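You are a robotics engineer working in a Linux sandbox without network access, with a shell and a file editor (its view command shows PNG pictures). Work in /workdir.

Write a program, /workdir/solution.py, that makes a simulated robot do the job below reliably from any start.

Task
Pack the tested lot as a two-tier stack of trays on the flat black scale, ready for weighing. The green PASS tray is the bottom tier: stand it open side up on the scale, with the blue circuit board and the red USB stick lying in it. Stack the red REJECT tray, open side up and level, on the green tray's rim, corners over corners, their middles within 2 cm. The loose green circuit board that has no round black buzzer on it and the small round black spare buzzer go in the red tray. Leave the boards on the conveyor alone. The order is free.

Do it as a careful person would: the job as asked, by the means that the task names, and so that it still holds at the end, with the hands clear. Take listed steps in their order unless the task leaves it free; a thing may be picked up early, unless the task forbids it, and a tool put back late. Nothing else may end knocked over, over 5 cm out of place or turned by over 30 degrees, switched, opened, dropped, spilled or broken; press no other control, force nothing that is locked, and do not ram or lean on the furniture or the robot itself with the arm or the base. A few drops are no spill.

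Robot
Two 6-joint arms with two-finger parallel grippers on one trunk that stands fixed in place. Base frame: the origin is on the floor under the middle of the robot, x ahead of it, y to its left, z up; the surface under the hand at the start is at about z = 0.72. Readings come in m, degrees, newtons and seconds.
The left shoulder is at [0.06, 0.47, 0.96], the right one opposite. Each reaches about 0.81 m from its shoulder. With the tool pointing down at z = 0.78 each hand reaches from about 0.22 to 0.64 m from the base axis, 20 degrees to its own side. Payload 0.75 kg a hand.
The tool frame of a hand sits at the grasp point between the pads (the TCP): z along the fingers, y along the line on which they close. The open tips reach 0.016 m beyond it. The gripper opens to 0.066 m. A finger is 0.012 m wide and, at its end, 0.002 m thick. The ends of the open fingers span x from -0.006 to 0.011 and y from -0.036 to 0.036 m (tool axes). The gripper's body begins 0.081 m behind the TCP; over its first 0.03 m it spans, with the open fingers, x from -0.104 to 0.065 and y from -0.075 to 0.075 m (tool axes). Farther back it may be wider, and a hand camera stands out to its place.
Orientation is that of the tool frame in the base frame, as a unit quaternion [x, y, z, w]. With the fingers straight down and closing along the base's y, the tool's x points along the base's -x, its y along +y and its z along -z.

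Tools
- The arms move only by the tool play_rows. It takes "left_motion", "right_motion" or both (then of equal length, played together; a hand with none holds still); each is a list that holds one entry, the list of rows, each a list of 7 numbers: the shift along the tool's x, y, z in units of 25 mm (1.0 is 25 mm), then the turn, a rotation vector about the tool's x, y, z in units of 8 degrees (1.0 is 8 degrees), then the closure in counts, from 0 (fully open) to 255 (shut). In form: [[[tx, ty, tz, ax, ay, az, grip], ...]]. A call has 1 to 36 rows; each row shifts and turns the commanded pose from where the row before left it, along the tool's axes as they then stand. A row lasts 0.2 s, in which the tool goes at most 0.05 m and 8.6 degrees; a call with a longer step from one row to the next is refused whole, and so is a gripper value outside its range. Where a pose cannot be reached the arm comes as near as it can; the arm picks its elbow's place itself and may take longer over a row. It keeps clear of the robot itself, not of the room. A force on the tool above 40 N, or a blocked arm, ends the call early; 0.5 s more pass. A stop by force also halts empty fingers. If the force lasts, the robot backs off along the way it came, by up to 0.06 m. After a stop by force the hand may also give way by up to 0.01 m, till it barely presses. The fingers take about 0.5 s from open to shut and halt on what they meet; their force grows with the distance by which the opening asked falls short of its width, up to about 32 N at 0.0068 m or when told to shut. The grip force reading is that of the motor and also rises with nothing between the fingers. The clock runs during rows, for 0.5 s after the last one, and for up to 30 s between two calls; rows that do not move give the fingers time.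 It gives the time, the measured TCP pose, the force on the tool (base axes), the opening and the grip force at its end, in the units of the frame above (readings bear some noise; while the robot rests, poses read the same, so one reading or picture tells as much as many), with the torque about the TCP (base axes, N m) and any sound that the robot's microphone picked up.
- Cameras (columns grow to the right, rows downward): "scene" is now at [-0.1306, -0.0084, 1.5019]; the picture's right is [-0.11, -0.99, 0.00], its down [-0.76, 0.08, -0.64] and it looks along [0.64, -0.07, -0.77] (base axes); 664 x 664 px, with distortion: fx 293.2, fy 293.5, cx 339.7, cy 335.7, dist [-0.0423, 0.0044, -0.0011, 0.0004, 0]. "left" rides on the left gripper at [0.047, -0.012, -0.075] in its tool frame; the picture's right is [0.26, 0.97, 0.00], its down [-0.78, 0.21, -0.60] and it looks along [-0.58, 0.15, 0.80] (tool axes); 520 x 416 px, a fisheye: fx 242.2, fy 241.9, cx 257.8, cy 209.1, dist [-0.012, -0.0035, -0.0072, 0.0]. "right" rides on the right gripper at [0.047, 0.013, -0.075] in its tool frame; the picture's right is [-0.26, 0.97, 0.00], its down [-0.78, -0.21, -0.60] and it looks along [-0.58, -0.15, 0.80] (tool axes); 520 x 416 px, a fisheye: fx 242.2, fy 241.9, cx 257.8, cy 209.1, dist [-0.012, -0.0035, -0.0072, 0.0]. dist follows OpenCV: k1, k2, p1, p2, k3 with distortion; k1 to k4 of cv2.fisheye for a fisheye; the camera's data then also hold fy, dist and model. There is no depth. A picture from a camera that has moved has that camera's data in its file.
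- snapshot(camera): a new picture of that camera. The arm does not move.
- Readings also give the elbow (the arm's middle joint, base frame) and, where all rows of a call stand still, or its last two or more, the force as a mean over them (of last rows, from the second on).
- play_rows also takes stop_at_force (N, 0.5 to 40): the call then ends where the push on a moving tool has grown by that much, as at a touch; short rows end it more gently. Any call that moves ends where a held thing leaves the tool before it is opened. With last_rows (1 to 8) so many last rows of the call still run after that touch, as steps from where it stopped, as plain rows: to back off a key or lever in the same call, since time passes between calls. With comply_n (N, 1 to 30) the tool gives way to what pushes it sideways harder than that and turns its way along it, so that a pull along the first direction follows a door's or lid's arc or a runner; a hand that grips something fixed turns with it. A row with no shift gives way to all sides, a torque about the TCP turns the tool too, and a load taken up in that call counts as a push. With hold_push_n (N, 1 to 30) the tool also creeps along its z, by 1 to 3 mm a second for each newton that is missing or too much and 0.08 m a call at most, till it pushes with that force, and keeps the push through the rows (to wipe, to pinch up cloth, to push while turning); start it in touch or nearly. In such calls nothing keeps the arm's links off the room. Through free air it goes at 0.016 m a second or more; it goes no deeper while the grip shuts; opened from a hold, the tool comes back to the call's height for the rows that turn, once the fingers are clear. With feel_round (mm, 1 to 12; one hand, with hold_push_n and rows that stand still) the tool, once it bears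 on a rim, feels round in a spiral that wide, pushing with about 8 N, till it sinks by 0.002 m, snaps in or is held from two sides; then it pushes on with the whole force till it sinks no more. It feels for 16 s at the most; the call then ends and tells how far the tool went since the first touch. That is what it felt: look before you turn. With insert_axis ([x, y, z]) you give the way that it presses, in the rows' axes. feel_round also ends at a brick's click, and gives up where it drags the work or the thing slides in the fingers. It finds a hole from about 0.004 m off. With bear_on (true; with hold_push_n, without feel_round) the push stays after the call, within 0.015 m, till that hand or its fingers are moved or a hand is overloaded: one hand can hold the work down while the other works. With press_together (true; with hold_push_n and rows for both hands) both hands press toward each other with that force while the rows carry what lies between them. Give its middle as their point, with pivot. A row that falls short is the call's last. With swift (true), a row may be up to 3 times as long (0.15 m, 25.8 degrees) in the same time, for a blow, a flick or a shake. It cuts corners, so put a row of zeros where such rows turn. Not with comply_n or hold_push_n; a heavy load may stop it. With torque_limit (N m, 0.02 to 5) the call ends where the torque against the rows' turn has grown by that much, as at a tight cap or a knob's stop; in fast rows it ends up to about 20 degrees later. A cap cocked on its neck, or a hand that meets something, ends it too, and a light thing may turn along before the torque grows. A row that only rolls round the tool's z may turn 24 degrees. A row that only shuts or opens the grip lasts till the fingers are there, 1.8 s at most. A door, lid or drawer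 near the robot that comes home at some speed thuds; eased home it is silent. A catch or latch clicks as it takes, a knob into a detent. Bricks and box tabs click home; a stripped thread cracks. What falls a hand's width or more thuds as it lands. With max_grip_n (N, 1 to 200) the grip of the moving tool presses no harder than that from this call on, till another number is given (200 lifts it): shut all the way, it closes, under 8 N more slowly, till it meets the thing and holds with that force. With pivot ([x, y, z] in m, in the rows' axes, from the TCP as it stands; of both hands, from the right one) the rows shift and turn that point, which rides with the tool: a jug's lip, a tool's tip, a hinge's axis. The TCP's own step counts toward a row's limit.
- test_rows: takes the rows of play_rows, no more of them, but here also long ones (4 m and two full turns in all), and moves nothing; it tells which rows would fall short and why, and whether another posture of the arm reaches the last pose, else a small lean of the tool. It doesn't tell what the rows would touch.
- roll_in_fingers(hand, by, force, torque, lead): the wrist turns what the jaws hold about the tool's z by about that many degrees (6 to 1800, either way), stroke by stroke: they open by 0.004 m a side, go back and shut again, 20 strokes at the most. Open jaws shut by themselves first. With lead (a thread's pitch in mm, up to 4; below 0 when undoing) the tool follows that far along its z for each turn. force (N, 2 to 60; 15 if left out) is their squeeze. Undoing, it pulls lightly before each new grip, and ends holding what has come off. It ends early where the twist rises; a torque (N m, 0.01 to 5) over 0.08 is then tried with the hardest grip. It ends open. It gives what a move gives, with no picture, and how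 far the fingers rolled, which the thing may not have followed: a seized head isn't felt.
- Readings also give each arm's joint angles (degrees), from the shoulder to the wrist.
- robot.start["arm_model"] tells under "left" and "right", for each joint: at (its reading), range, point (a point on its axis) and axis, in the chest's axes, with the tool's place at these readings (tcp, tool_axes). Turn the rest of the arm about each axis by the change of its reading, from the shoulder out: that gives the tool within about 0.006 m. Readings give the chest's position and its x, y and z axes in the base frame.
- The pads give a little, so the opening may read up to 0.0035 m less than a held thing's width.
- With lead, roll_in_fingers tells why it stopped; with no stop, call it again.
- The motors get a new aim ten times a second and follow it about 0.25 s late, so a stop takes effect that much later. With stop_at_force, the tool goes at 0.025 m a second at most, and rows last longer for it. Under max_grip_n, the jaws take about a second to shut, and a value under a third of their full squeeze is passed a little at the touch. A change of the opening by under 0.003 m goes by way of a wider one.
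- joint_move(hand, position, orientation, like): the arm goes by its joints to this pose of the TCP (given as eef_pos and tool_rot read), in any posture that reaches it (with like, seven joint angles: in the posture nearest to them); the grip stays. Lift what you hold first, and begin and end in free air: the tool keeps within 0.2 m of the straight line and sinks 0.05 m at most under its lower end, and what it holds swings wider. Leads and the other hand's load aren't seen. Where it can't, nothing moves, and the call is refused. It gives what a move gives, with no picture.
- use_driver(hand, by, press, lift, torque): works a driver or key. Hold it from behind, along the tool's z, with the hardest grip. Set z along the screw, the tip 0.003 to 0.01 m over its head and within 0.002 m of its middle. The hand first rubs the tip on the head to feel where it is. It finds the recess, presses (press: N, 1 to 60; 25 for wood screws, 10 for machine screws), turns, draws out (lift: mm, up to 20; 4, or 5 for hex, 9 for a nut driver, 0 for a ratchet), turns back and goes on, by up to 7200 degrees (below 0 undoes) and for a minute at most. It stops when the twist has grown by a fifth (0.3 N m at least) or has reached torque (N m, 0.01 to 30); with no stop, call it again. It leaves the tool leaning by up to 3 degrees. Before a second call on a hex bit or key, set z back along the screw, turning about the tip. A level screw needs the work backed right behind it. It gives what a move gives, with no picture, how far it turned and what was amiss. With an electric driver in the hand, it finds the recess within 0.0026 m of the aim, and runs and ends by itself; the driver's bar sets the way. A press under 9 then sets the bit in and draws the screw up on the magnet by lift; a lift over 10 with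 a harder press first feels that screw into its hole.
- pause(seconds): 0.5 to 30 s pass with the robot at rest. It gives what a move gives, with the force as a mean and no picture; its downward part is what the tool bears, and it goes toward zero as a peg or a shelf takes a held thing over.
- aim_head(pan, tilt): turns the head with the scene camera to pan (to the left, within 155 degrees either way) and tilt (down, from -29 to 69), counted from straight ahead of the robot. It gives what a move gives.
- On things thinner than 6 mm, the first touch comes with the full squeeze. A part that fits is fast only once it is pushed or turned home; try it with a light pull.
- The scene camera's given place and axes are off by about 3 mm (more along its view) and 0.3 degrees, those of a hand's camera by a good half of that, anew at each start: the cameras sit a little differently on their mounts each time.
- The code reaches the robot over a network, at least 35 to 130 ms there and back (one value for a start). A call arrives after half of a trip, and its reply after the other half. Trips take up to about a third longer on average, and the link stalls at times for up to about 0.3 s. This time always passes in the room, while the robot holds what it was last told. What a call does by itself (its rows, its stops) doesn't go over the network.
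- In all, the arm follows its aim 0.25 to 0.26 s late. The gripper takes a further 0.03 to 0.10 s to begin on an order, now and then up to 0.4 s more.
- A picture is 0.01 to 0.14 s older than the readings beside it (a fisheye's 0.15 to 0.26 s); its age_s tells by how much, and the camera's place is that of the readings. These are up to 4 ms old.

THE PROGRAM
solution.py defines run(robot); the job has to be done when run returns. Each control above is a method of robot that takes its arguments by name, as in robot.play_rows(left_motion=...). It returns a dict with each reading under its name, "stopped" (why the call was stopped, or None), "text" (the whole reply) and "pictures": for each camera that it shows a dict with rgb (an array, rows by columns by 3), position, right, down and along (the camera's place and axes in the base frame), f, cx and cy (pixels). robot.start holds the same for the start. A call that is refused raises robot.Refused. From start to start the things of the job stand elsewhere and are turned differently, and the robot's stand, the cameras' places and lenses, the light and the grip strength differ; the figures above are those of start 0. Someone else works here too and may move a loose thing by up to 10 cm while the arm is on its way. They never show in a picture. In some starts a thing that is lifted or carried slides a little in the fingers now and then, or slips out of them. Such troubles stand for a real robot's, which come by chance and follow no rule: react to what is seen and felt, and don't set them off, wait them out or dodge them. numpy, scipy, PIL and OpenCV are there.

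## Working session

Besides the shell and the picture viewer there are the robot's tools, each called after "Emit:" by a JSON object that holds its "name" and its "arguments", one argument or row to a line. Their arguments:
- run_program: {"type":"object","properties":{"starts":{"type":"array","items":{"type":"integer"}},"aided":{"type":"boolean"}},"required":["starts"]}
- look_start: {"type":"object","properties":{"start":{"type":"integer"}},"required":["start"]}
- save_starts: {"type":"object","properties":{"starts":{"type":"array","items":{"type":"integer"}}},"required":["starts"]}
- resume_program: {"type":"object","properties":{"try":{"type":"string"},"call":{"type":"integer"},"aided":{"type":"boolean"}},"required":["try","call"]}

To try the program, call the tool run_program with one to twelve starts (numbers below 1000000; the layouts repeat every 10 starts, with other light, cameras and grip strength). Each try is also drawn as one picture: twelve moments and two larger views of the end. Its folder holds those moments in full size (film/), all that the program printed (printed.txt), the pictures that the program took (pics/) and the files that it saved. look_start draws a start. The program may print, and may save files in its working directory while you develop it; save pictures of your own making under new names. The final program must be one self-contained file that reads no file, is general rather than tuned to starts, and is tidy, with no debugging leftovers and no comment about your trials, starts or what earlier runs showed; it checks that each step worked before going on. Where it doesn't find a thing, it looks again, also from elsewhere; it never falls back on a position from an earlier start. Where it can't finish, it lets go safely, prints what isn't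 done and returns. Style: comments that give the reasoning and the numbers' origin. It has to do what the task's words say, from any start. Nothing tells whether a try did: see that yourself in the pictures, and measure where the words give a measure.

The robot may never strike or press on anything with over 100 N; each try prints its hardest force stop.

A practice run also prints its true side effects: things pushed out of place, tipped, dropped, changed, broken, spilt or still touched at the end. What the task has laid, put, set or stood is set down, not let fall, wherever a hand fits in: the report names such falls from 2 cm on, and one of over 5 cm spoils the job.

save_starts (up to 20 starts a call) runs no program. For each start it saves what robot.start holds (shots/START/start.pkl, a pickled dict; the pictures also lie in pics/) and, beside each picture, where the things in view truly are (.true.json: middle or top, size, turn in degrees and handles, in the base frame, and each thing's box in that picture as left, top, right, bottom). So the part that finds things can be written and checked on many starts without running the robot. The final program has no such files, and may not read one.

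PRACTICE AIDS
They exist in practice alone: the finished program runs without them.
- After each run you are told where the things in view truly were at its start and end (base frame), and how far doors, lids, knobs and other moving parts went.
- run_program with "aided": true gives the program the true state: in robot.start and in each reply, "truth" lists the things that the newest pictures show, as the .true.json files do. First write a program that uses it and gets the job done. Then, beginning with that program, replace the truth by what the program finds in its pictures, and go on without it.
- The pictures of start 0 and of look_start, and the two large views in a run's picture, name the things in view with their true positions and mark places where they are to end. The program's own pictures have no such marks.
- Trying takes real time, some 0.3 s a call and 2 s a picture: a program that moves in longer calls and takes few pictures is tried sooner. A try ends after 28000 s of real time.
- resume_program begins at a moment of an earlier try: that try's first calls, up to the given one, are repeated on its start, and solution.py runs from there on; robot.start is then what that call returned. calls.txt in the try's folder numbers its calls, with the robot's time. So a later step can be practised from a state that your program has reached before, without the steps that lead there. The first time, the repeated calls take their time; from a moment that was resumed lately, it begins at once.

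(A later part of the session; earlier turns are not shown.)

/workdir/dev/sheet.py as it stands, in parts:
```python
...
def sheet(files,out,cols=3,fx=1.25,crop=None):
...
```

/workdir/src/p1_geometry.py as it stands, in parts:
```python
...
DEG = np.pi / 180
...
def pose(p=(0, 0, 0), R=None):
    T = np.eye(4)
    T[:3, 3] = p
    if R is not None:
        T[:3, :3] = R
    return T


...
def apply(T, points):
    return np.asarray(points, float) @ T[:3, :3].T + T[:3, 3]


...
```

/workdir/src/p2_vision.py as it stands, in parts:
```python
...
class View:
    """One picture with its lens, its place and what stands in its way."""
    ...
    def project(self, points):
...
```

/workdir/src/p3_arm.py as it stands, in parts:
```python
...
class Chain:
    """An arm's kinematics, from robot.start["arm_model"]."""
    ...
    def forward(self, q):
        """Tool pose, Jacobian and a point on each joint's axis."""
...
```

```bash
cd /workdir && cat src/p2_vision.py
```

```text
# ---------------------------------------------------------------- things

class Thing:
    """A thing of the job. Its frame: middle of the underside, x along its length, z up."""

    def __init__(self, name, colour, size, outline_z):
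        self.name, self.colour = name, colour
        self.size = np.array(size) * MM
        self.outline_z = np.array(outline_z) * MM
        self.corners = box(self.size * [-.5, -.5, 0], self.size * [.5, .5, 1])
        self.pose = None

    def outline(self, eye):
        """Points on the silhouette seen from eye, with their tangents and outward normals."""
        half = self.size[:2] / 2
        points, tangents, normals = [], [], []
        for axis, sign in itertools.product((0, 1), (-1, 1)):
            n, t = np.eye(3)[axis] * sign, np.eye(3)[1 - axis]
            span = half[1 - axis] - self.corner
            for s in np.linspace(-span, span, int(2 * span / self.pitch) + 2):
                p = n * half[axis] + t * s
                p[2] = self.outline_z[0 if n @ (eye - p) > 0 else 1]
                points.append(p), tangents.append(t), normals.append(n)
        return np.array(points), np.array(tangents), np.array(normals)

    corner, pitch = 7 * MM, 5 * MM
    parts = ()


class Board(Thing):
    corner, pitch = 2 * MM, 3 * MM
    parts = [Solid(box((-38 * MM, s * 22 * MM, 5 * MM), (38 * MM, s * 28 * MM, 12 * MM))) for s in (-1, 1)]


# ---------------------------------------------------------------- pictures

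def finger_solids(gap, margin):
    wedge = [(-7, 0, 18), (8, 0, 18), (-7, 3, 18), (8, 3, 18), (21, 5, -39), (21, 23, -39),
             (-28, 7, -58), (-28, 28, -58)]
    base = box((-22, 6, -85), (27, 30, -40))
    return [Solid((np.array(part) * MM + (0, gap / 2, 0)) * (1, side, 1), margin)
            for part in (wedge, base) for side in (-1, 1)]


class View:
    """One picture with its lens, its place and what stands in its way."""

    def __init__(self, picture, gain=None, place=None):
        self.lens = picture
        axes = np.column_stack([picture[k] for k in ("right", "down", "along")])
        self.place = pose(picture["position"], orthonormal(axes)) if place is None else place
        self.blockers = []
        self.rgb = picture["rgb"].astype(np.float32)
        if gain is not None:
            self.rgb *= np.float32(gain)
        self.maps = {}

    def project(self, points):
        x, y, z = np.moveaxis(apply(inv(self.place), points), -1, 0)
        lens, k = self.lens, self.lens["dist"]
        r = np.hypot(x, y) + 1e-12
        angle = np.arctan2(r, z)
        if lens["model"] == "fisheye":
            a2 = np.minimum(angle, 1.3) ** 2
            s = angle * (1 + a2 * (k[0] + a2 * (k[1] + a2 * (k[2] + a2 * k[3])))) / r
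            u, v = x * s, y * s
        else:
            s = np.tan(np.minimum(angle, 1.1)) / r
            a, b = x * s, y * s
            r2 = a * a + b * b
            s = 1 + r2 * (k[0] + r2 * (k[1] + r2 * k[4]))
            u = a * s + 2 * k[2] * a * b + k[3] * (r2 + 2 * a * a)
            v = b * s + k[2] * (r2 + 2 * b * b) + 2 * k[3] * a * b
        return np.stack([lens["f"] * u + lens["cx"], lens["fy"] * v + lens["cy"]], -1)

    def shows(self, points):
        uv = self.project(points)
        h, w = self.rgb.shape[:2]
        ok = (uv > 3).all(-1) & (uv < (w - 4, h - 4)).all(-1)
        if self.lens["model"] == "fisheye":
            ok &= np.linalg.norm(uv - (self.lens["cx"], self.lens["cy"]), axis=-1) < 0.48 * w
        for place, solid in self.blockers:
            back = inv(place)
            ok[ok] = ~solid.hides(apply(back, self.place[:3, 3]), apply(back, points[ok]))
        return ok

    def map(self, colour):
        if colour not in self.maps:
            r, g, b = np.moveaxis(self.rgb, -1, 0)
            self.maps[colour] = {"red": lambda: r - np.maximum(g, b),
                                 "green": lambda: np.minimum(g - r, 1.3 * (g - b)),
                                 "blue": lambda: b - (r + g) / 2,
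                                 "dark": lambda: -(r + g + b) / 3}[colour]()
        return self.maps[colour]

    @staticmethod
    def sample(image, uv):
        uv = uv.astype(np.float32)
        return cv2.remap(image, uv[..., 0], uv[..., 1], cv2.INTER_LINEAR, borderMode=cv2.BORDER_REPLICATE)


def find_edges(view, thing, T, reach):
    """Search across each visible outline point for the place where the thing's colour ends."""
    eye = apply(inv(T), view.place[:3, 3])
    points, tangents, normals = thing.outline(eye)
    seen = view.shows(apply(T, points))
    for part in thing.parts:
        seen &= ~part.hides(eye, points)
    points, tangents, normals = points[seen], tangents[seen], normals[seen]
    if len(points) < 4:
        return None
    uv, ahead, out = (view.project(apply(T, points + d * MM)) for d in (0, tangents, normals))
    along = (ahead - uv) / np.linalg.norm(ahead - uv, axis=1, keepdims=True)
    across = along[:, ::-1] * (1, -1)
    across *= np.sign(((out - uv) * across).sum(1, keepdims=True))
    steps = np.arange(-reach - 3, reach + 3.1, 0.5)
    line = uv[:, None] + across[:, None] * steps[:, None]
    profile = np.mean([view.sample(view.map(thing.colour), line + along[:, None] * s)
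                       for s in (-1.5, -0.5, 0.5, 1.5)], axis=0)
    taps = np.arange(-6, 7)
    kernel = -taps * np.exp(-taps ** 2 / 8.0)
    fall = cv2.filter2D(profile, -1, np.float32(kernel / kernel[:6].sum())[None])[:, 5:-5]
    steps = steps[5:-5]
    peak = (fall[:, 1:-1] >= fall[:, :-2]) & (fall[:, 1:-1] >= fall[:, 2:])
    best = 1 + np.argmax(peak * fall[:, 1:-1] * (1 - 0.5 * (steps[1:-1] / reach) ** 2), axis=1)
    rows = np.arange(len(points))
    a, b, c = fall[rows, best - 1], fall[rows, best], fall[rows, best + 1]
    offset = steps[best] + 0.25 * np.clip((a - c) / np.minimum(a - 2 * b + c, -1e-6), -1, 1)
    weight = np.clip((b - 4) / 8, 0, 1) * peak[rows, best - 1]
    return points, across, uv + across * offset[:, None], weight


class Fit:
    def __init__(self, T=None, share=0.0, count=0, spread=None):
        self.pose, self.share, self.count, self.spread = T, share, count, spread


def fit_outline(view, thing, guess, sigma, reaches=(14, 10, 6, 4, 3, 2.5)):
    """Pose at which the thing's outline lies on the colour edges (robust Gauss-Newton)."""
    T, prior = guess, np.diag(1 / np.square(sigma))
    for reach in reaches:
        edges = find_edges(view, thing, T, reach)
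        if edges is None:
            return Fit()
        points, across, found, weight = edges

        def misfit(U):
            return ((view.project(apply(U, points)) - found) * across).sum(1)

        for scale in np.geomspace(reach / 2, max(reach / 6, 0.5), 4):
            r = misfit(T)
            J = np.column_stack([(misfit(plus(T, d)) - r) / 1e-5 for d in np.eye(6) * 1e-5])
            w = weight / (1 + (r / scale) ** 2) ** 2 / (2 * scale) ** 2
            H = J.T @ (J * w[:, None]) + prior
            T = plus(T, -np.linalg.solve(H, J.T @ (w * r) + prior @ minus(T, guess)))
    good = (np.abs(misfit(T)) < 1.2) & (weight > 0.3)
    fit = Fit(T, good.mean(), int(good.sum()), np.sqrt(np.diag(np.linalg.inv(H))))
    fit.debug = (points, found, good, misfit(T))
    return fit
```

```bash
cd /workdir && cat src/p3_arm.py dev/e4.py dev/lib.py dev/a5.py dev/sheet.py
```

```text
# ---------------------------------------------------------------- arms

JOINTS = [0, 1, 3, 4, 5, 6]


def down(yaw=0.0, lean=0.0):
    """Tool axes with the fingers down. The tool's x (the camera's side) points to yaw; a positive
    lean tips the hand over to that side."""
    return turn(z=yaw) @ turn(y=lean) @ np.diag([1.0, -1.0, -1.0])


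class Chain:
    """An arm's kinematics, from robot.start["arm_model"]."""

    def __init__(self, model, chest):
        self.zero = np.array(model["at"])[JOINTS] * DEG
        self.low, self.high = np.array(model["range"])[JOINTS].T * DEG
        self.points = apply(chest, np.array(model["point"])[JOINTS])
        axes = np.array(model["axis"])[JOINTS] @ chest[:3, :3].T
        self.axes = axes / np.linalg.norm(axes, axis=1, keepdims=True)
        self.tool = chest @ pose(model["tcp"], orthonormal(np.transpose(model["tool_axes"])))
        self.shoulder = self.points[1]
        self.wrist = apply(inv(self.tool), self.points[4])

    def forward(self, q):
        """Tool pose, Jacobian and a point on each joint's axis."""
        T, axes, points = np.eye(4), np.empty((6, 3)), np.empty((6, 3))
        for i, angle in enumerate(q - self.zero):
            axes[i], points[i] = T[:3, :3] @ self.axes[i], T[:3, :3] @ self.points[i] + T[:3, 3]
            R = turn(*self.axes[i] * angle)
            T = T @ pose(self.points[i] - R @ self.points[i], R)
        T = T @ self.tool
        return T, np.vstack([np.cross(axes, T[:3, 3] - points).T, axes.T]), points

    def solve(self, goal, q):
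        for _ in range(25):
            T, J, _ = self.forward(q)
            e = minus(goal, T)
            if np.abs(e).max() < 2e-5:
                return q
            step = np.linalg.solve(J.T @ J + 1e-6 * np.eye(6), J.T @ e)
            q = q + step * min(1, 0.3 / np.abs(step).max())
        return None

    def stretch(self, T):
        return np.linalg.norm(apply(T, self.wrist) - self.shoulder)

    def follow(self, path, q):
        """Joint angles along a path, or None where it leaves the arm's reach or range."""
        angles = []
        for T in path:
            q = self.solve(T, q) if self.stretch(T) < 0.603 else None
            if q is None or (q < self.low + 4 * DEG).any() or (q > self.high - 4 * DEG).any() or q[4] < 8 * DEG:
                return None
            angles.append(q)
        return angles


def line(A, B, step, long_way=False):
    """Poses from A to B that start and end gently. The turn about the vertical is kept apart
    from the rest, so that what is held level stays level."""
    D = B[:3, :3] @ A[:3, :3].T
    yaw = np.arctan2(D[1, 0] - D[0, 1], D[0, 0] + D[1, 1])
    rest = Rotation.from_matrix(turn(z=-yaw) @ D).as_rotvec()
    if long_way:
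        yaw -= np.copysign(2 * np.pi, yaw)
    shift = B[:3, 3] - A[:3, 3]
    length = max(np.linalg.norm(shift), np.hypot(yaw, np.linalg.norm(rest)) * 0.22) / step
    n = int(np.ceil(1.25 * length + 1e-9))
    s = np.arange(1, n + 1) / n
    s = s - 0.25 * np.sin(2 * np.pi * s) / (2 * np.pi)
    return [pose(A[:3, 3] + shift * k, turn(z=yaw * k) @ turn(*rest * k) @ A[:3, :3]) for k in s]


class Arm:
    def __init__(self, robot, side):
        start = robot.start
        self.robot, self.side = robot, side
        chest = pose(start["chest position"], np.transpose(start["chest axes"]))
        self.chain = Chain(start["arm_model"][side], chest)
        self.note(start)
        self.mount = inv(self.read) @ View(start["pictures"][side]).place
        self.grip = 0
        self.rising = False
        self.trim = np.zeros((2, 6))
        self.shift, self.twist = np.zeros(3), np.eye(3)
        self.command = None

    def note(self, reply):
        side = self.side
        self.read = pose(reply[side + "_eef_pos"], Rotation.from_quat(reply[side + "_tool_rot"]).as_matrix())
        self.q = np.array(reply[side + "_joint angles"])[JOINTS] * DEG
        self.gap = reply[side + "_finger_gap"]
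        self.push = reply[side + "_force"][2]
        self.reply = reply

    @property
    def hand(self):
        """Where the hand truly is, as far as its camera has told."""
        return pose(self.read[:3, 3] + self.shift, self.read[:3, :3] @ self.twist)

    def as_read(self, T):
        return pose(T[:3, 3] - self.shift, T[:3, :3] @ self.twist.T)

    def lag(self, q, rising):
        lag = self.trim[int(rising)].copy()
        lag[1] += (2.4 if rising else 0.5) * DEG
        return lag

    def resync(self):
        self.command = self.read.copy()
        self.note(self.robot.joint_move(
            hand=self.side, position=self.command[:3, 3].tolist(),
            orientation=Rotation.from_matrix(self.command[:3, :3]).as_quat().tolist()))

    def route(self, A, B, q, step):
        for long_way in (False, True):
            path = line(A, B, step, long_way)
            angles = self.chain.follow(path, q)
            if angles is not None:
                return path, angles
        return None, None

    def play(self, commands, still=0):
        rows = []
        for T in commands:
            local = inv(self.command) @ T
            rv = Rotation.from_matrix(local[:3, :3]).as_rotvec()
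            n = int(np.ceil(max(np.linalg.norm(local[:3, 3]) / 0.048, np.linalg.norm(rv) / (8.3 * DEG), 1e-6)))
            for i in range(n):
                rows.append([*turn(*rv * -i / n) @ local[:3, 3] / n / 0.025, *rv / n / (8 * DEG), self.grip])
            self.command = T
        rows += [[0] * 6 + [self.grip]] * still
        for i in range(0, len(rows), 36):
            reply = self.robot.play_rows(**{self.side + "_motion": [np.array(rows[i:i + 36], float).tolist()]})
            self.note(reply)
            if reply["stopped"]:
                print("STOPPED", reply["stopped"])

    def move(self, *goals, step=30 * MM, within=None):
        commands, at = [], self.read
        q = before = self.chain.solve(at, self.q)
        for goal in goals:
            goal = self.as_read(goal)
            path, angles = self.route(at, goal, q, step)
            if path is None:
                raise Trouble("the %s arm cannot get there" % self.side)
            for T, new in zip(path, angles):
                if abs(new[1] - q[1]) > 0.02 * DEG:
                    self.rising = new[1] < q[1]
                q = new
                commands.append(plus(T, -self.chain.forward(q)[1] @ self.lag(q, self.rising)))
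            at = goal
        self.play(commands)
        now = self.chain.solve(self.read, self.q)
        self.debug = (q, now, before, self.rising, self.lag(q, self.rising))


class Trouble(Exception):
    pass
import pickle
LOG=[]
def true_pose(t):
    yaw=t['yaw']+(90 if t['size'][1]>t['size'][0] else 0)
    return flat(t['centre'][0],t['centre'][1],t['foot_top_z'][0],yaw*DEG)
def run(robot):
    arms={s:Arm(robot,s) for s in('left','right')}; TR={}
    def upd(r):
        for t in r['truth']:
            if 'size' in t and 'centre' in t:
                if t['name'] in TR and np.abs(np.subtract(t['centre'],TR[t['name']]['centre'])).max()>0.003: print('MOVED',t['name'],TR[t['name']]['centre'],t['centre'],t['yaw'],len(LOG))
                TR[t['name']]=t
    upd(robot.start); LOG.append(dict(robot.start)); LAG=[]
    def mv(a,*g):
        try: a.move(*g)
        except Trouble as e: return False
        LAG.append((a.side,)+a.debug+(a.push,)); return True
    def snap(cam,tag):
        r=robot.snapshot(camera=cam); upd(r)
        LOG.append(dict(tag=tag,cam=cam,pic=r['pictures'][cam],truth=dict(TR),arms={s:(a.read,a.q,a.gap) for s,a in arms.items()}))
    rng=np.random.default_rng(int(robot.start['left_eef_pos'][0]*1e4))
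    try:
        for s,a in arms.items():
            a.resync(); mv(a,pose((0.35,0.45*(1 if s=='left' else -1),0.97),down(np.pi)))
        robot.aim_head(pan=0,tilt=55); snap('scene','t55'); robot.aim_head(pan=0,tilt=25); snap('scene','t25')
        for s,names in [('left',['pass tray','circuit board','circuit board without a buzzer','kitchen scale']),('right',['reject tray','usb stick','spare buzzer','kitchen scale'])]:
            a=arms[s]
            for n in names:
                if n not in TR: continue
                T=true_pose(TR[n]); p=T[:3,3]; sh=a.chain.shoulder; back=np.arctan2(sh[1]-p[1],sh[0]-p[0]); todo=[]
                if 'tray' in n:
                    y=back+wrap(yaw_of(T)+np.pi/2-back,np.pi)
                    todo=[(y,0,-0.02,0.87),(y+1.2*rng.choice([-1,1]),0,-0.02,0.92),(back,25*DEG,0.10,0.84),(back+0.8,25*DEG,0.10,0.84),(back-0.8,25*DEG,0.10,0.84)]
                elif 'scale' in n: todo=[(back,25*DEG,0.08,0.88)]
                else:
                    y=back+wrap(yaw_of(T)-back,np.pi)
                    todo=[(y,0,0,0.86),(y,rng.choice([0,20])*DEG,0,0.80)]
                for yaw,lean,off,z in todo:
                    G=pose((p[0]+off*np.cos(yaw),p[1]+off*np.sin(yaw),z),down(yaw,lean))
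                    H=a.hand; H[2,3]=max(H[2,3],0.86); G2=G.copy(); G2[2,3]=max(z,0.86)
                    if mv(a,H,G2,G): snap(s,n)
                    else: print('skip',n,end='; ')
            H=a.hand; H[2,3]=max(H[2,3],0.88)
            mv(a,H,pose((0.35,0.45*(1 if s=='left' else -1),0.97),down(np.pi)))
    finally:
        pickle.dump((LOG,LAG),open('log.pkl','wb'))
import glob,pickle,json,os,sys
for f in sorted(glob.glob('/workdir/src/p*.py')): exec(compile(open(f).read(),f,'exec'))
np.set_printoptions(precision=1,suppress=True,linewidth=190)
def readT(r,side): return pose(r[side+'_eef_pos'],Rotation.from_quat(r[side+'_tool_rot']).as_matrix())
def true_pose(t):
    yaw=t['yaw']+(90 if t['size'][1]>t['size'][0] else 0)
    return flat(t['centre'][0],t['centre'][1],t['foot_top_z'][0],yaw*DEG)
def truths(i):
    d={}
    for c in ['scene','left','right']:
        for t in json.load(open(f'/workdir/shots/{i}/pics/000_{c}.true.json'))['things']:
            if 'size' in t and 'centre' in t: d[t['name']]=t
    return d
def mmdeg(d): return np.r_[d[:3]*1000,d[3:]/DEG]
def draw(view,fits,fx=2):
    im=cv2.resize(view.lens['rgb'][...,::-1].copy(),None,fx=fx,fy=fx,interpolation=cv2.INTER_CUBIC)
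    for f in fits:
        if f.pose is None: continue
        p,found,good,r=f.debug
        for a,b,g in zip(view.project(apply(f.pose,p)),found,good):
            cv2.circle(im,tuple(np.round((a+.5)*fx-.5).astype(int)),1,(0,255,255) if g else (255,0,255),-1)
    return im
from lib import *
TH={'pass tray':Thing('g','green',(160,120,35),(0,35)),'reject tray':Thing('r','red',(160,120,35),(0,35)),'circuit board':Board('b','blue',(94,62,12),(3.5,5)),'circuit board without a buzzer':Board('gb','green',(94,62,12),(3.5,5))}
def hand_err(view,Th,Tfit,Ttrue):
    Ttrue_h=Ttrue@inv(Tfit)@Th
    d=minus(Ttrue_h,Th); return d
def gain_of(pic):
    a=pic['rgb'].reshape(-1,3).astype(float); m=a.mean(1); s=(a.max(1)-a.min(1))/(m+1)
    k=(m>90)&(m<235)&(s<0.2); c=np.median(a[k],0); return 160/c
if __name__=='__main__':
  for run,si in [('002_start0',0),('003_start7',7)]:
    log=pickle.load(open(f'../runs/{run}/log.pkl','rb')); st=pickle.load(open(f'../shots/{si}/start.pkl','rb')); tr=truths(si)
    for r in log[1:(100 if si==0 else 85):(1 if si==0 else 3)]:
        side=list(r['pictures'])[0]; M=inv(readT(st,side))@View(st['pictures'][side]).place
        v=View(r['pictures'][side],gain_of(st['pictures'][side])); Th=v.place@inv(M); v.blockers=[(Th,s) for s in finger_solids(0.066,2*MM)]
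        for n,t in TH.items():
            if si==7 and n!='circuit board': continue
            T0=true_pose(tr[n]); f=fit_outline(v,t,T0,np.array([.02,.02,.015,4*DEG,4*DEG,10*DEG]),(25,18,14,10,6,4,3,2.5))
            if f.count>40 and f.spread[3:].max()<1.5*DEG: print(r['tag'][:9].ljust(9),n[:20].ljust(20),'%.2f'%f.share,f.count,mmdeg(hand_err(v,Th,f.pose,T0)),mmdeg(f.spread))
import sys,cv2,numpy as np,glob,os
def sheet(files,out,cols=3,fx=1.25,crop=None):
    ims=[]
    for f in files:
        im=cv2.imread(f)
        if crop: im=im[crop[1]:crop[3],crop[0]:crop[2]]
        elif im.shape[0]!=416: im=cv2.resize(im[150:566,72:592],(520,416))
        im=cv2.resize(im,None,fx=fx,fy=fx,interpolation=cv2.INTER_CUBIC)
        cv2.putText(im,os.path.basename(f)[:-4],(5,18),0,0.6,(0,255,255),2)
        ims.append(im)
    while len(ims)%cols: ims.append(ims[0]*0)
    cv2.imwrite(out,np.vstack([np.hstack(ims[i:i+cols]) for i in range(0,len(ims),cols)]))
if __name__=='__main__':
    d=sys.argv[1]; cols=int(sys.argv[2]); fx=float(sys.argv[3])
    fs=[sorted(glob.glob(f'{d}/pics/{int(n):03d}_*.png'))[0] for n in sys.argv[4:]]
    sheet(fs,'v/a.png',cols,fx)
```

```bash
cd /workdir && for s in 20 22 24 25; do echo == $s; cat runs/005_start$s/printed.txt | cut -c1-400; done; sed -n 1,200p runs/005_start22/calls.txt | cut -c1-200 | tail -40
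```

```text
== 20
MOVED circuit board [0.546, 0.141, 0.727] [0.56, 0.124, 0.727] -89.0 9
MOVED circuit board [0.56, 0.124, 0.727] [0.594, 0.082, 0.727] -88.0 10
STOPPED stopped in row 6 (right hand): the force on the tool passed its limit at 40 N (the readings are from after the stop); the commanded pose is now the measured one
skip spare buzzer; MOVED circuit board [0.594, 0.082, 0.727] [0.932, -0.462, 0.857] -82.0 20
MOVED circuit board [0.932, -0.462, 0.857] [0.594, 0.082, 0.727] -88.0 21
== 22
STOPPED stopped in row 10 (right hand): the arm was blocked (forearm on something outside); the commanded pose is now the measured one
skip spare buzzer; skip kitchen scale; 
== 24
STOPPED stopped in row 10 (right hand): the arm was blocked (forearm on something outside); the commanded pose is now the measured one
skip spare buzzer; skip spare buzzer; 
== 25
STOPPED stopped in row 9 (right hand): the arm was blocked (hand on something outside); the commanded pose is now the measured one
6 9.0 s snapshot
7 10.4 s aim_head
8 10.5 s snapshot
9 14.4 s play_rows
10 14.5 s snapshot
11 17.9 s play_rows
12 18.0 s snapshot
13 20.2 s play_rows
14 20.3 s snapshot
15 23.0 s play_rows
16 23.1 s snapshot
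17 27.1 s play_rows
18 27.2 s snapshot
19 30.2 s play_rows
20 30.3 s snapshot
21 31.9 s play_rows
22 32.0 s snapshot
23 37.5 s play_rows
24 37.6 s snapshot
25 39.2 s play_rows
26 39.2 s snapshot
27 43.9 s play_rows
28 44.0 s snapshot
29 48.9 s play_rows
30 50.9 s play_rows
31 51.0 s snapshot
32 54.2 s play_rows
33 54.3 s snapshot
34 57.5 s play_rows
35 57.6 s snapshot
36 60.1 s play_rows
37 60.2 s snapshot
38 64.0 s play_rows
39 64.1 s snapshot
40 69.0 s play_rows
41 69.1 s snapshot
42 71.3 s play_rows
43 71.4 s snapshot
44 76.1 s play_rows
45 76.2 s snapshot
```

View /workdir/runs/005_start22/film.png

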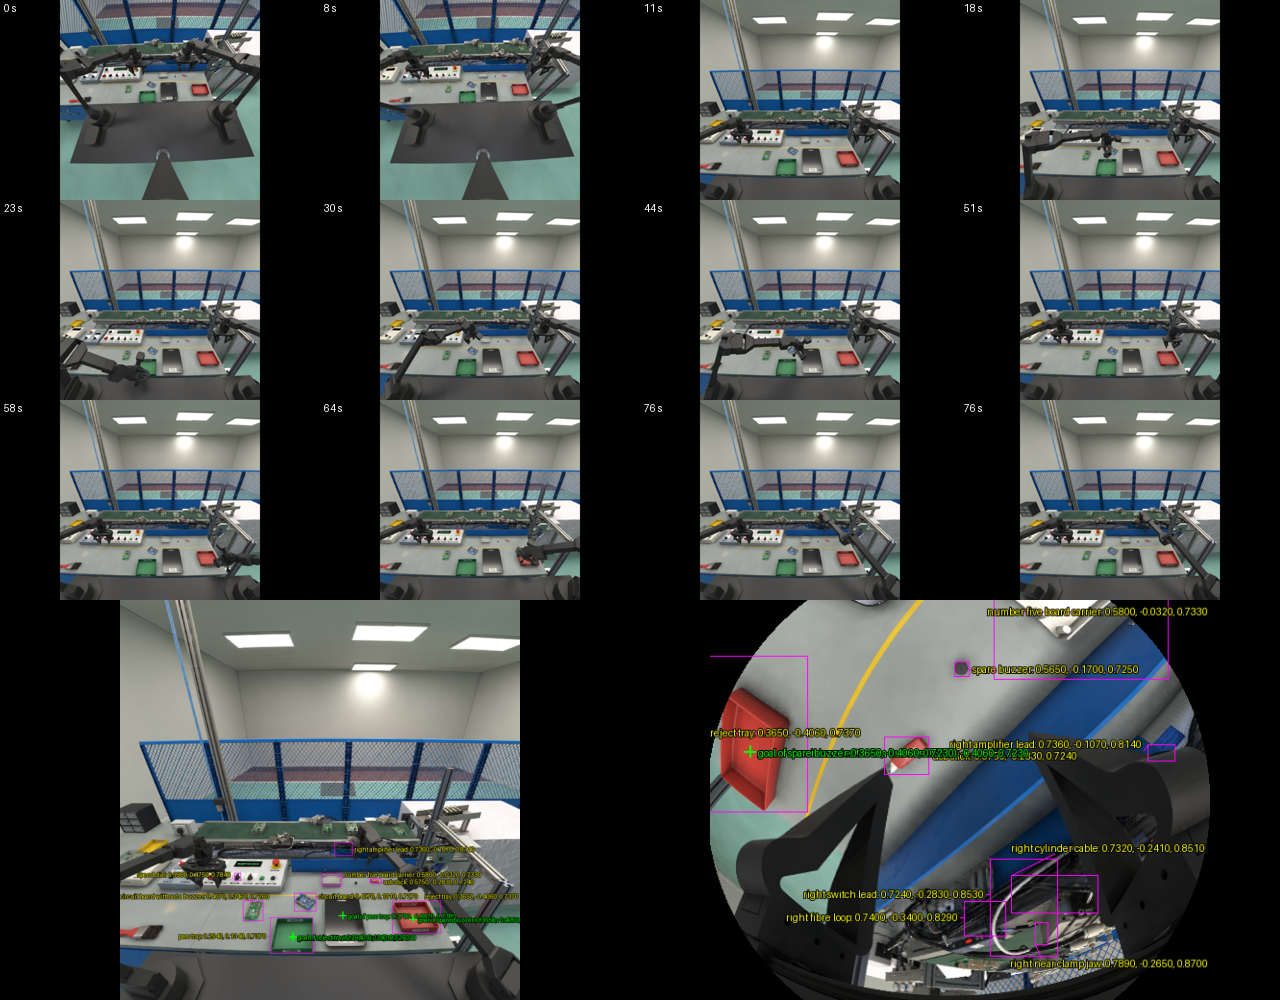

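```bash
cd /workdir && ls runs/005_start22/pics | head -8; ls runs/005_start22/film; python3 -c "
import cv2,glob,numpy as np
fs=sorted(glob.glob('runs/005_start22/pics/*scene.png'))
print(fs)
a=cv2.imread(fs[-1])[200:600,330:664]; b=cv2.imread(fs[-2])[60:460,330:664]
cv2.imwrite('v/a.png',cv2.resize(np.hstack([a,b]),None,fx=2.2,fy=2.2,interpolation=cv2.INTER_CUBIC))"; cat runs/005_start22/calls.txt | wc -l; ls runs/005_start22
```

```text
000_left.json
000_left.png
000_right.json
000_right.png
000_scene.json
000_scene.png
007_scene.json
007_scene.png
00_0s.png
01_8s.png
02_11s.png
03_18s.png
04_23s.png
05_30s.png
06_44s.png
07_51s.png
08_58s.png
09_64s.png
10_76s.png
11_76s.png
['runs/005_start22/pics/000_scene.png', 'runs/005_start22/pics/007_scene.png', 'runs/005_start22/pics/009_scene.png']
45
calls.txt
film
film.png
log.pkl
pics
printed.txt
solution.py
```

View /workdir/v/a.png

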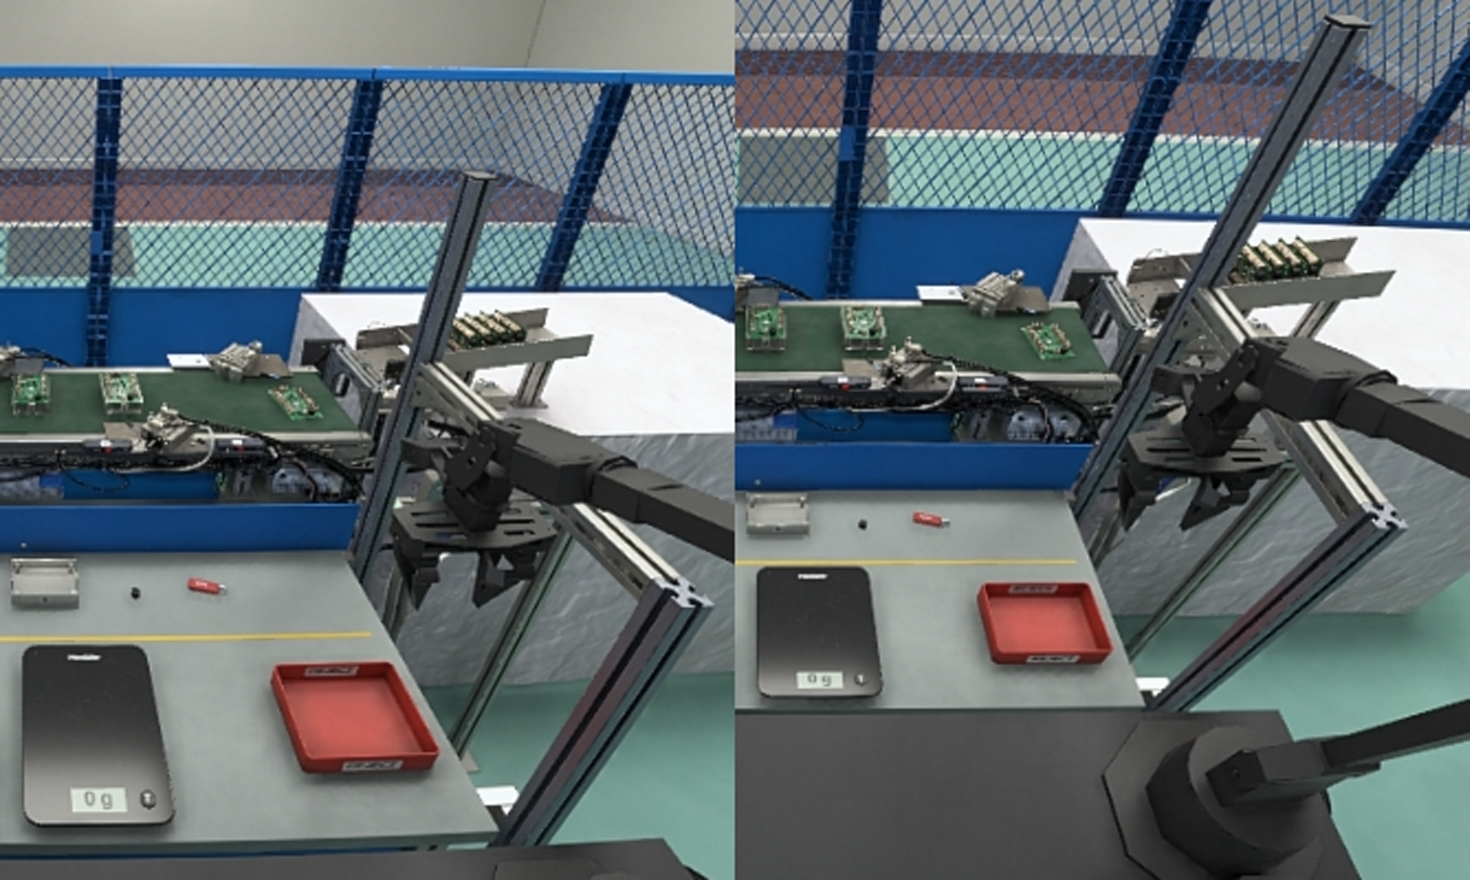

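```bash
cd /workdir/dev && cat > b1.py <<'EOF'
from lib import *
np.set_printoptions(precision=3)
for s in (20,22,24,25):
    LOG,LAG=pickle.load(open(f'../runs/005_start{s}/log.pkl','rb')); st=LOG[0]
    chest=pose(st['chest position'],np.transpose(st['chest axes'])); ch=Chain(st['arm_model']['right'],chest)
    tr=LOG[-1]['truth']; print(s,'scale',tr['kitchen scale']['centre'],'carrier',tr.get('number five board carrier',{}).get('centre'),'usb',tr['usb stick']['centre'],tr['usb stick']['yaw'],'buz',tr['spare buzzer']['centre'],'red',tr['reject tray']['centre'])
    for l in LAG:
        if l[0]=='right' and l[2] is not None and np.abs(l[1]-l[2]).max()>5*DEG:
            for q in (l[3],l[2],l[1]):
                T,_,P=ch.forward(q); print('   q',(q/DEG).round(0),'elbow',P[2],'wrist',P[4],'tcp',T[:3,3])
            break
EOF
python3 b1.py; cd ..; python3 - <<'EOF'
import json
d=json.load(open('/workdir/runs/005_start22/pics/009_scene.json')); print(d)
import glob
for f in glob.glob('/workdir/shots/2/pics/*true.json'):
    d=json.load(open(f)); print(f,d.keys()); print([ (t['name'],t.get('centre',t.get('top'))) for t in d['things']])
EOF
```

```text
20 scale [0.41, -0.098, 0.729] carrier [0.63, -0.048, 0.733] usb [0.474, -0.226, 0.724] 5.0 buz [0.612, -0.239, 0.725] red [0.378, -0.402, 0.737]
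   q [ 13. -19. 161.  -1.  12.   2.] elbow [ 0.021 -0.479  1.263] wrist [ 0.198 -0.439  1.025] tcp [ 0.283 -0.421  0.845]
   q [ -0. -21. 158.  29.  22. -52.] elbow [ 0.01  -0.47   1.262] wrist [ 0.211 -0.47   1.039] tcp [ 0.288 -0.435  0.858]
   q [ -22.   -1.  144.   40.   40. -112.] elbow [ 0.112 -0.491  1.26 ] wrist [ 0.28  -0.558  1.021] tcp [ 0.325 -0.487  0.84 ]
22 scale [0.36, -0.082, 0.729] carrier [0.58, -0.032, 0.733] usb [0.575, -0.283, 0.724] -105.0 buz [0.565, -0.17, 0.725] red [0.365, -0.406, 0.737]
   q [ 12. -22. 164.  -0.  12.   0.] elbow [ 0.005 -0.481  1.261] wrist [ 0.184 -0.444  1.023] tcp [ 0.269 -0.427  0.843]
   q [ -19.  -11.  150.   39.   40. -102.] elbow [ 0.06  -0.47   1.266] wrist [ 0.246 -0.535  1.04 ] tcp [ 0.298 -0.468  0.859]
   q [ -24.   -2.  146.   40.   40. -114.] elbow [ 0.103 -0.489  1.262] wrist [ 0.266 -0.562  1.021] tcp [ 0.312 -0.491  0.84 ]
24 scale [0.41, -0.046, 0.729] carrier [0.63, 0.004, 0.733] usb [0.571, -0.342, 0.724] 155.0 buz [0.55, -0.109, 0.725] red [0.36, -0.314, 0.737]
   q [ 28. -16. 159.   0.  11.  -1.] elbow [ 0.036 -0.483  1.264] wrist [ 0.196 -0.399  1.025] tcp [ 0.273 -0.359  0.845]
   q [  -2.   -6.  145.   39.   41. -103.] elbow [ 0.086 -0.471  1.265] wrist [ 0.286 -0.478  1.041] tcp [ 0.313 -0.396  0.861]
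   q [  -5.    1.  141.   40.   40. -110.] elbow [ 0.125 -0.475  1.259] wrist [ 0.307 -0.491  1.021] tcp [ 0.331 -0.41   0.84 ]
25 scale [0.36, -0.09, 0.729] carrier [0.58, -0.04, 0.733] usb [0.496, -0.336, 0.724] -40.0 buz [0.45, -0.24, 0.725] red [0.331, -0.336, 0.737]
   q [ 26. -24. 166.   0.  13.  -1.] elbow [-0.001 -0.5    1.258] wrist [ 0.166 -0.418  1.023] tcp [ 0.242 -0.38   0.842]
   q [ -5. -16. 154.  40.  37. -97.] elbow [ 0.036 -0.468  1.265] wrist [ 0.235 -0.486  1.041] tcp [ 0.278 -0.413  0.86 ]
   q [ -11.   -3.  147.   40.   40. -115.] elbow [ 0.1   -0.478  1.263] wrist [ 0.274 -0.511  1.021] tcp [ 0.3   -0.431  0.84 ]
{'position': [-0.1149, -0.0001, 1.5396], 'right': [-0.0017, -1.0, 0.0], 'down': [-0.423, 0.0007, -0.9061], 'along': [0.9061, -0.0016, -0.423], 'f': 291.0, 'cx': 339.7, 'cy': 335.7, 'fy': 291.3, 'dist': [-0.0423, 0.0044, -0.0011, 0.0004, 0], 'model': 'radial', 'age_s': 0.021}
/workdir/shots/2/pics/000_scene.true.json dict_keys(['time_s', 'things'])
[('pass tray', [0.294, 0.134, 0.737]), ('kitchen scale pan', [0.378, -0.082, 0.738]), ('circuit board', [0.457, 0.101, 0.727]), ('pass tray', [0.294, 0.134, 0.723]), ('usb stick', [0.575, -0.283, 0.724]), ('reject tray', [0.365, -0.406, 0.737]), ('circuit board without a buzzer', [0.407, 0.346, 0.726]), ('reject tray', [0.365, -0.406, 0.723]), ('spare buzzer', [0.565, -0.17, 0.725]), ('kitchen scale tare button', [0.274, -0.137, 0.739]), ('kitchen scale', [0.36, -0.082, 0.729]), ('black stop button', [0.55, 0.28, 0.779]), ('number five board carrier', [0.58, -0.032, 0.733]), ('green start button', [0.55, 0.34, 0.779]), ('red emergency stop', [0.645, 0.285, 0.799]), ('left switch lead', [0.724, 0.217, 0.853])]
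/workdir/shots/2/pics/000_right.true.json dict_keys(['time_s', 'things'])
[('pass tray', [0.294, 0.134, 0.737]), ('kitchen scale pan', [0.378, -0.082, 0.738]), ('circuit board', [0.457, 0.101, 0.727]), ('pass tray', [0.294, 0.134, 0.723]), ('usb stick', [0.575, -0.283, 0.724]), ('reject tray', [0.365, -0.406, 0.737]), ('circuit board without a buzzer', [0.407, 0.346, 0.726]), ('reject tray', [0.365, -0.406, 0.723]), ('spare buzzer', [0.565, -0.17, 0.725]), ('kitchen scale tare button', [0.274, -0.137, 0.739]), ('kitchen scale', [0.36, -0.082, 0.729]), ('black stop button', [0.55, 0.28, 0.779]), ('number five board carrier', [0.58, -0.032, 0.733]), ('green start button', [0.55, 0.34, 0.779]), ('red emergency stop', [0.645, 0.285, 0.799]), ('left switch lead', [0.724, 0.217, 0.853])]
/workdir/shots/2/pics/000_left.true.json dict_keys(['time_s', 'things'])
[('pass tray', [0.294, 0.134, 0.737]), ('kitchen scale pan', [0.378, -0.082, 0.738]), ('circuit board', [0.457, 0.101, 0.727]), ('pass tray', [0.294, 0.134, 0.723]), ('usb stick', [0.575, -0.283, 0.724]), ('reject tray', [0.365, -0.406, 0.737]), ('circuit board without a buzzer', [0.407, 0.346, 0.726]), ('reject tray', [0.365, -0.406, 0.723]), ('spare buzzer', [0.565, -0.17, 0.725]), ('kitchen scale tare button', [0.274, -0.137, 0.739]), ('kitchen scale', [0.36, -0.082, 0.729]), ('black stop button', [0.55, 0.28, 0.779]), ('number five board carrier', [0.58, -0.032, 0.733]), ('green start button', [0.55, 0.34, 0.779]), ('red emergency stop', [0.645, 0.285, 0.799]), ('left switch lead', [0.724, 0.217, 0.853])]
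```

```bash
cd /workdir && ls runs/005_start22/pics | grep png | tr '\n' ' '; python3 dev/sheet.py runs/005_start22 3 1.0 0 30 32 34 36 38 2>&1 | tail -1; python3 - <<'EOF'
import glob,sys
sys.path.insert(0,'/workdir/dev')
from sheet import sheet
fs=sorted(glob.glob('/workdir/runs/005_start22/pics/*right.png'))
sheet(fs[:9],'/workdir/v/a.png',3,0.95)
EOF
```

```text
000_left.png 000_right.png 000_scene.png 007_scene.png 009_scene.png 011_left.png 014_left.png 016_left.png 018_left.png 021_left.png 024_left.png 026_left.png 029_left.png 031_left.png 034_left.png 038_right.png 040_right.png 043_right.png 045_right.png 048_right.png 050_right.png 053_right.png 056_right.png IndexError: list index out of range
```

View /workdir/v/a.png

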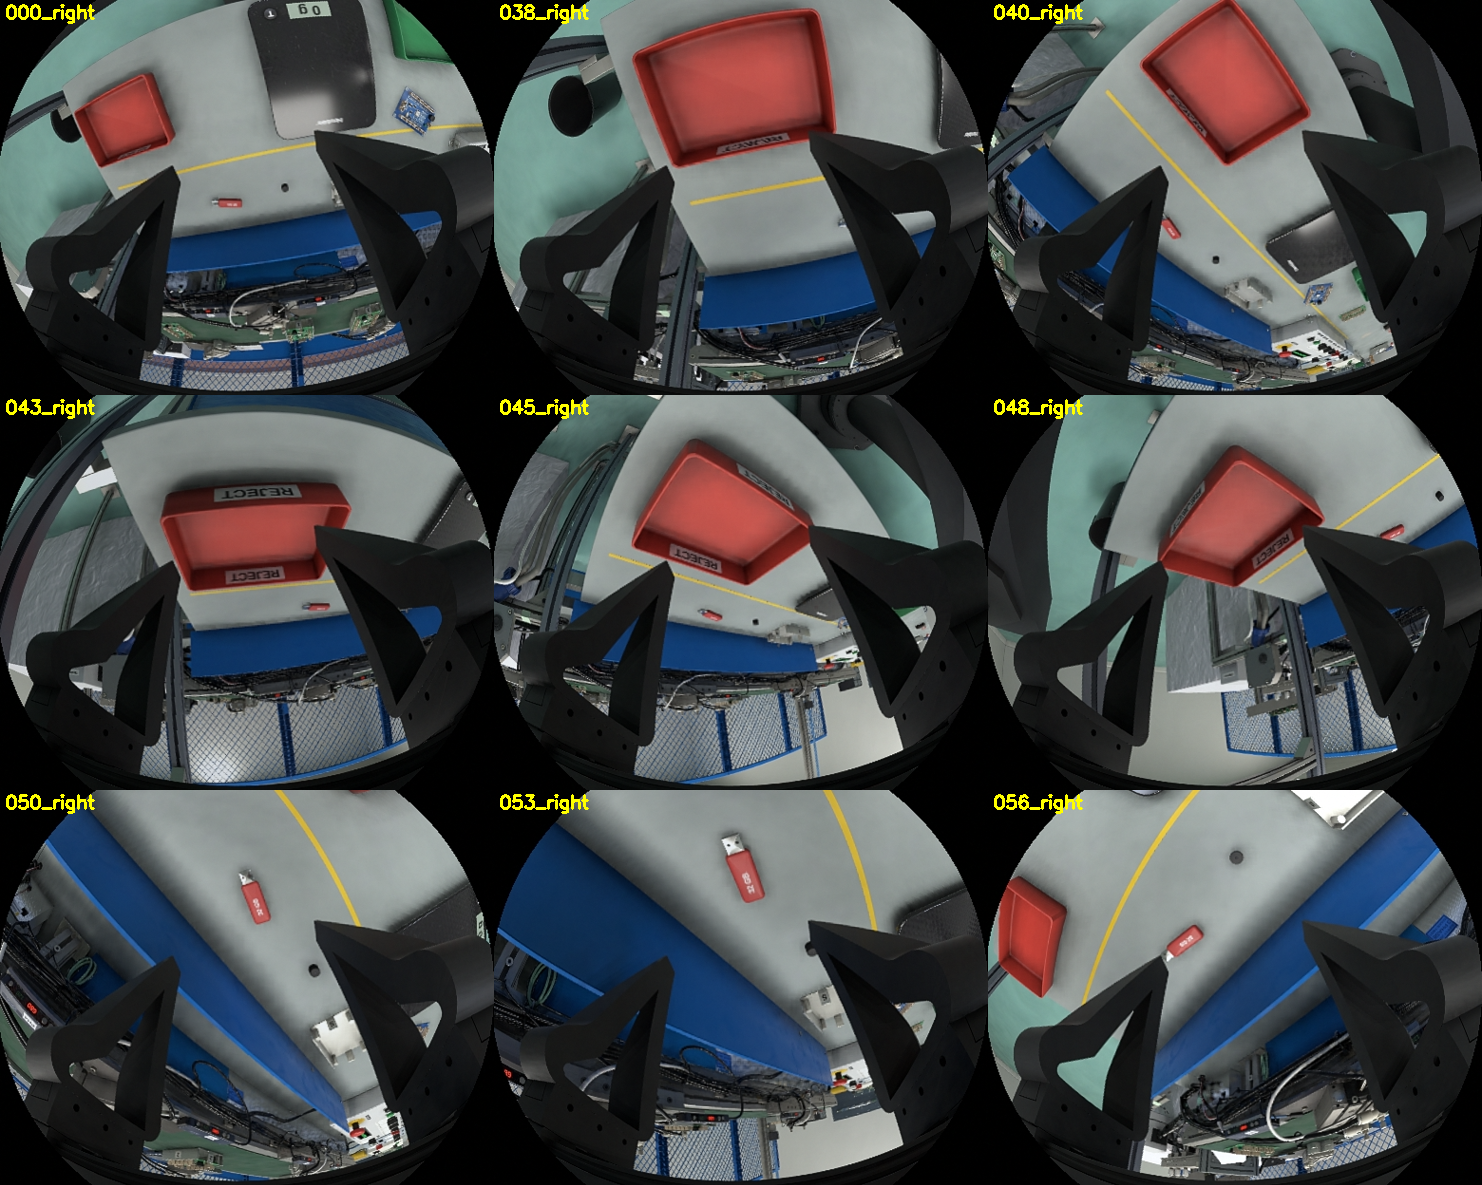

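```bash
cd /workdir/dev && cat >> lib.py <<'EOF'
def ray(view,uv):
    from scipy.optimize import least_squares
    f=lambda a: view.project(apply(view.place,[[a[0],a[1],1.0]]))[0]-uv
    a=least_squares(f,[0,0.]).x; d=view.place[:3,:3]@np.r_[a,1]; return view.place[:3,3],d/np.linalg.norm(d)
def hit(view,uv,axis,val):
    o,d=ray(view,np.array(uv,float)); return o+d*(val-o[axis])/d[axis]
def load(s,run='005'): return pickle.load(open(f'/workdir/runs/{run}_start{s}/log.pkl','rb'))
EOF
cat > b2.py <<'EOF'
from lib import *
np.set_printoptions(precision=3)
LOG,_=load(22); v=View(LOG[2]['pic'])
for n,uv in dict(neartop=(639,468),junction=(525.5,368),fartop=(547.3,279.5),farbase=(493.6,450),nearlow=(570,578),corner=(555,577),backplate_top=(491,430),backplate_bot=(487,450)).items():
    print(n,[hit(v,uv,1,y) for y in(-0.53,-0.56,-0.6)],hit(v,uv,2,0.72))
R=[l for l in LOG[1:] if l['cam']=='right']
# far post seen from hand views
for i,uv in [(0,((685-494)/.95,330/.95)),(2,(178/.95,(700-395)/.95))]:
    o,d=ray(View(R[i]['pic']),np.array(uv)); print(o,d,[ (o+d*(x-o[0])/d[0]) for x in(0.65,0.68,0.71)])
for i,uv in [(0,((520-494)/.95,60/.95)),(2,(60/.95,(455-395)/.95)),(4,((1105-988)/.95,(600-395)/.95))]:
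    o,d=ray(View(R[i]['pic']),np.array(uv)); print(o,d,[ (o+d*(x-o[1])/d[1]) for x in(-0.53,-0.56,-0.6)])
for s in range(20,30):
    LOG,_=load(s); tr=LOG[-1]['truth']; print(s,tr['kitchen scale']['centre'],[ (k,t['centre']) for k,t in tr.items() if k in('black stop button','red emergency stop')], tr['reject tray']['centre'])
EOF
python3 b2.py; python3 - <<'EOF'
import cv2,glob,numpy as np
ims=[cv2.imread(sorted(glob.glob(f'/workdir/runs/005_start{s}/pics/*scene.png'))[-1])[340:620,150:664] for s in range(20,29)]
cv2.imwrite('/workdir/v/a.png',np.vstack([np.hstack(ims[i:i+3]) for i in (0,3,6)]))
EOF
```

```text
neartop [array([ 0.228, -0.53 ,  1.12 ]), array([ 0.247, -0.56 ,  1.097]), array([ 0.273, -0.6  ,  1.065])] [ 0.555 -1.036  0.72 ]
junction [array([ 0.583, -0.53 ,  1.112]), array([ 0.622, -0.56 ,  1.088]), array([ 0.675, -0.6  ,  1.055])] [ 1.221 -1.015  0.72 ]
fartop [array([ 0.602, -0.53 ,  1.362]), array([ 0.642, -0.56 ,  1.352]), array([ 0.696, -0.6  ,  1.339])] [ 3.192 -2.446  0.72 ]
farbase [array([ 0.607, -0.53 ,  0.769]), array([ 0.648, -0.56 ,  0.725]), array([ 0.703, -0.6  ,  0.667])] [ 0.653 -0.563  0.72 ]
nearlow [array([ 0.222, -0.53 ,  0.766]), array([ 0.241, -0.56 ,  0.723]), array([ 0.266, -0.6  ,  0.664])] [ 0.242 -0.562  0.72 ]
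corner [array([ 0.248, -0.53 ,  0.714]), array([ 0.269, -0.56 ,  0.667]), array([ 0.296, -0.6  ,  0.605])] [ 0.246 -0.526  0.72 ]
backplate_top [array([ 0.651, -0.53 ,  0.818]), array([ 0.695, -0.56 ,  0.777]), array([ 0.753, -0.6  ,  0.722])] [ 0.755 -0.602  0.72 ]
backplate_bot [array([ 0.64 , -0.53 ,  0.734]), array([ 0.683, -0.56 ,  0.688]), array([ 0.74 , -0.6  ,  0.627])] [ 0.653 -0.539  0.72 ]
[ 0.337 -0.394  0.946] [ 0.831 -0.445 -0.333] [array([ 0.65 , -0.562,  0.82 ]), array([ 0.68 , -0.578,  0.808]), array([ 0.71 , -0.594,  0.796])]
[ 0.192 -0.428  0.891] [ 0.951 -0.305 -0.049] [array([ 0.65 , -0.575,  0.868]), array([ 0.68 , -0.584,  0.866]), array([ 0.71 , -0.594,  0.864])]
[ 0.337 -0.394  0.946] [-0.36  -0.71  -0.605] [array([ 0.268, -0.53 ,  0.83 ]), array([ 0.253, -0.56 ,  0.804]), array([ 0.232, -0.6  ,  0.77 ])]
[ 0.192 -0.428  0.891] [ 0.187 -0.61  -0.77 ] [array([ 0.224, -0.53 ,  0.762]), array([ 0.233, -0.56 ,  0.724]), array([ 0.245, -0.6  ,  0.674])]
[ 0.236 -0.269  0.91 ] [ 0.052 -0.892 -0.448] [array([ 0.251, -0.53 ,  0.779]), array([ 0.253, -0.56 ,  0.764]), array([ 0.255, -0.6  ,  0.744])]
20 [0.41, -0.098, 0.729] [] [0.378, -0.402, 0.737]
21 [0.41, 0.056, 0.729] [] [0.35, -0.175, 0.737]
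22 [0.36, -0.082, 0.729] [] [0.365, -0.406, 0.737]
23 [0.36, 0.023, 0.729] [] [0.3, -0.158, 0.737]
24 [0.41, -0.046, 0.729] [] [0.36, -0.314, 0.737]
25 [0.36, -0.09, 0.729] [] [0.331, -0.336, 0.737]
26 [0.41, 0.041, 0.729] [] [0.377, -0.272, 0.737]
27 [0.36, -0.116, 0.729] [] [0.346, -0.367, 0.737]
28 [0.389, -0.05, 0.729] [] [0.299, -0.365, 0.737]
29 [0.377, 0.0, 0.729] [] [0.36, -0.296, 0.737]
```

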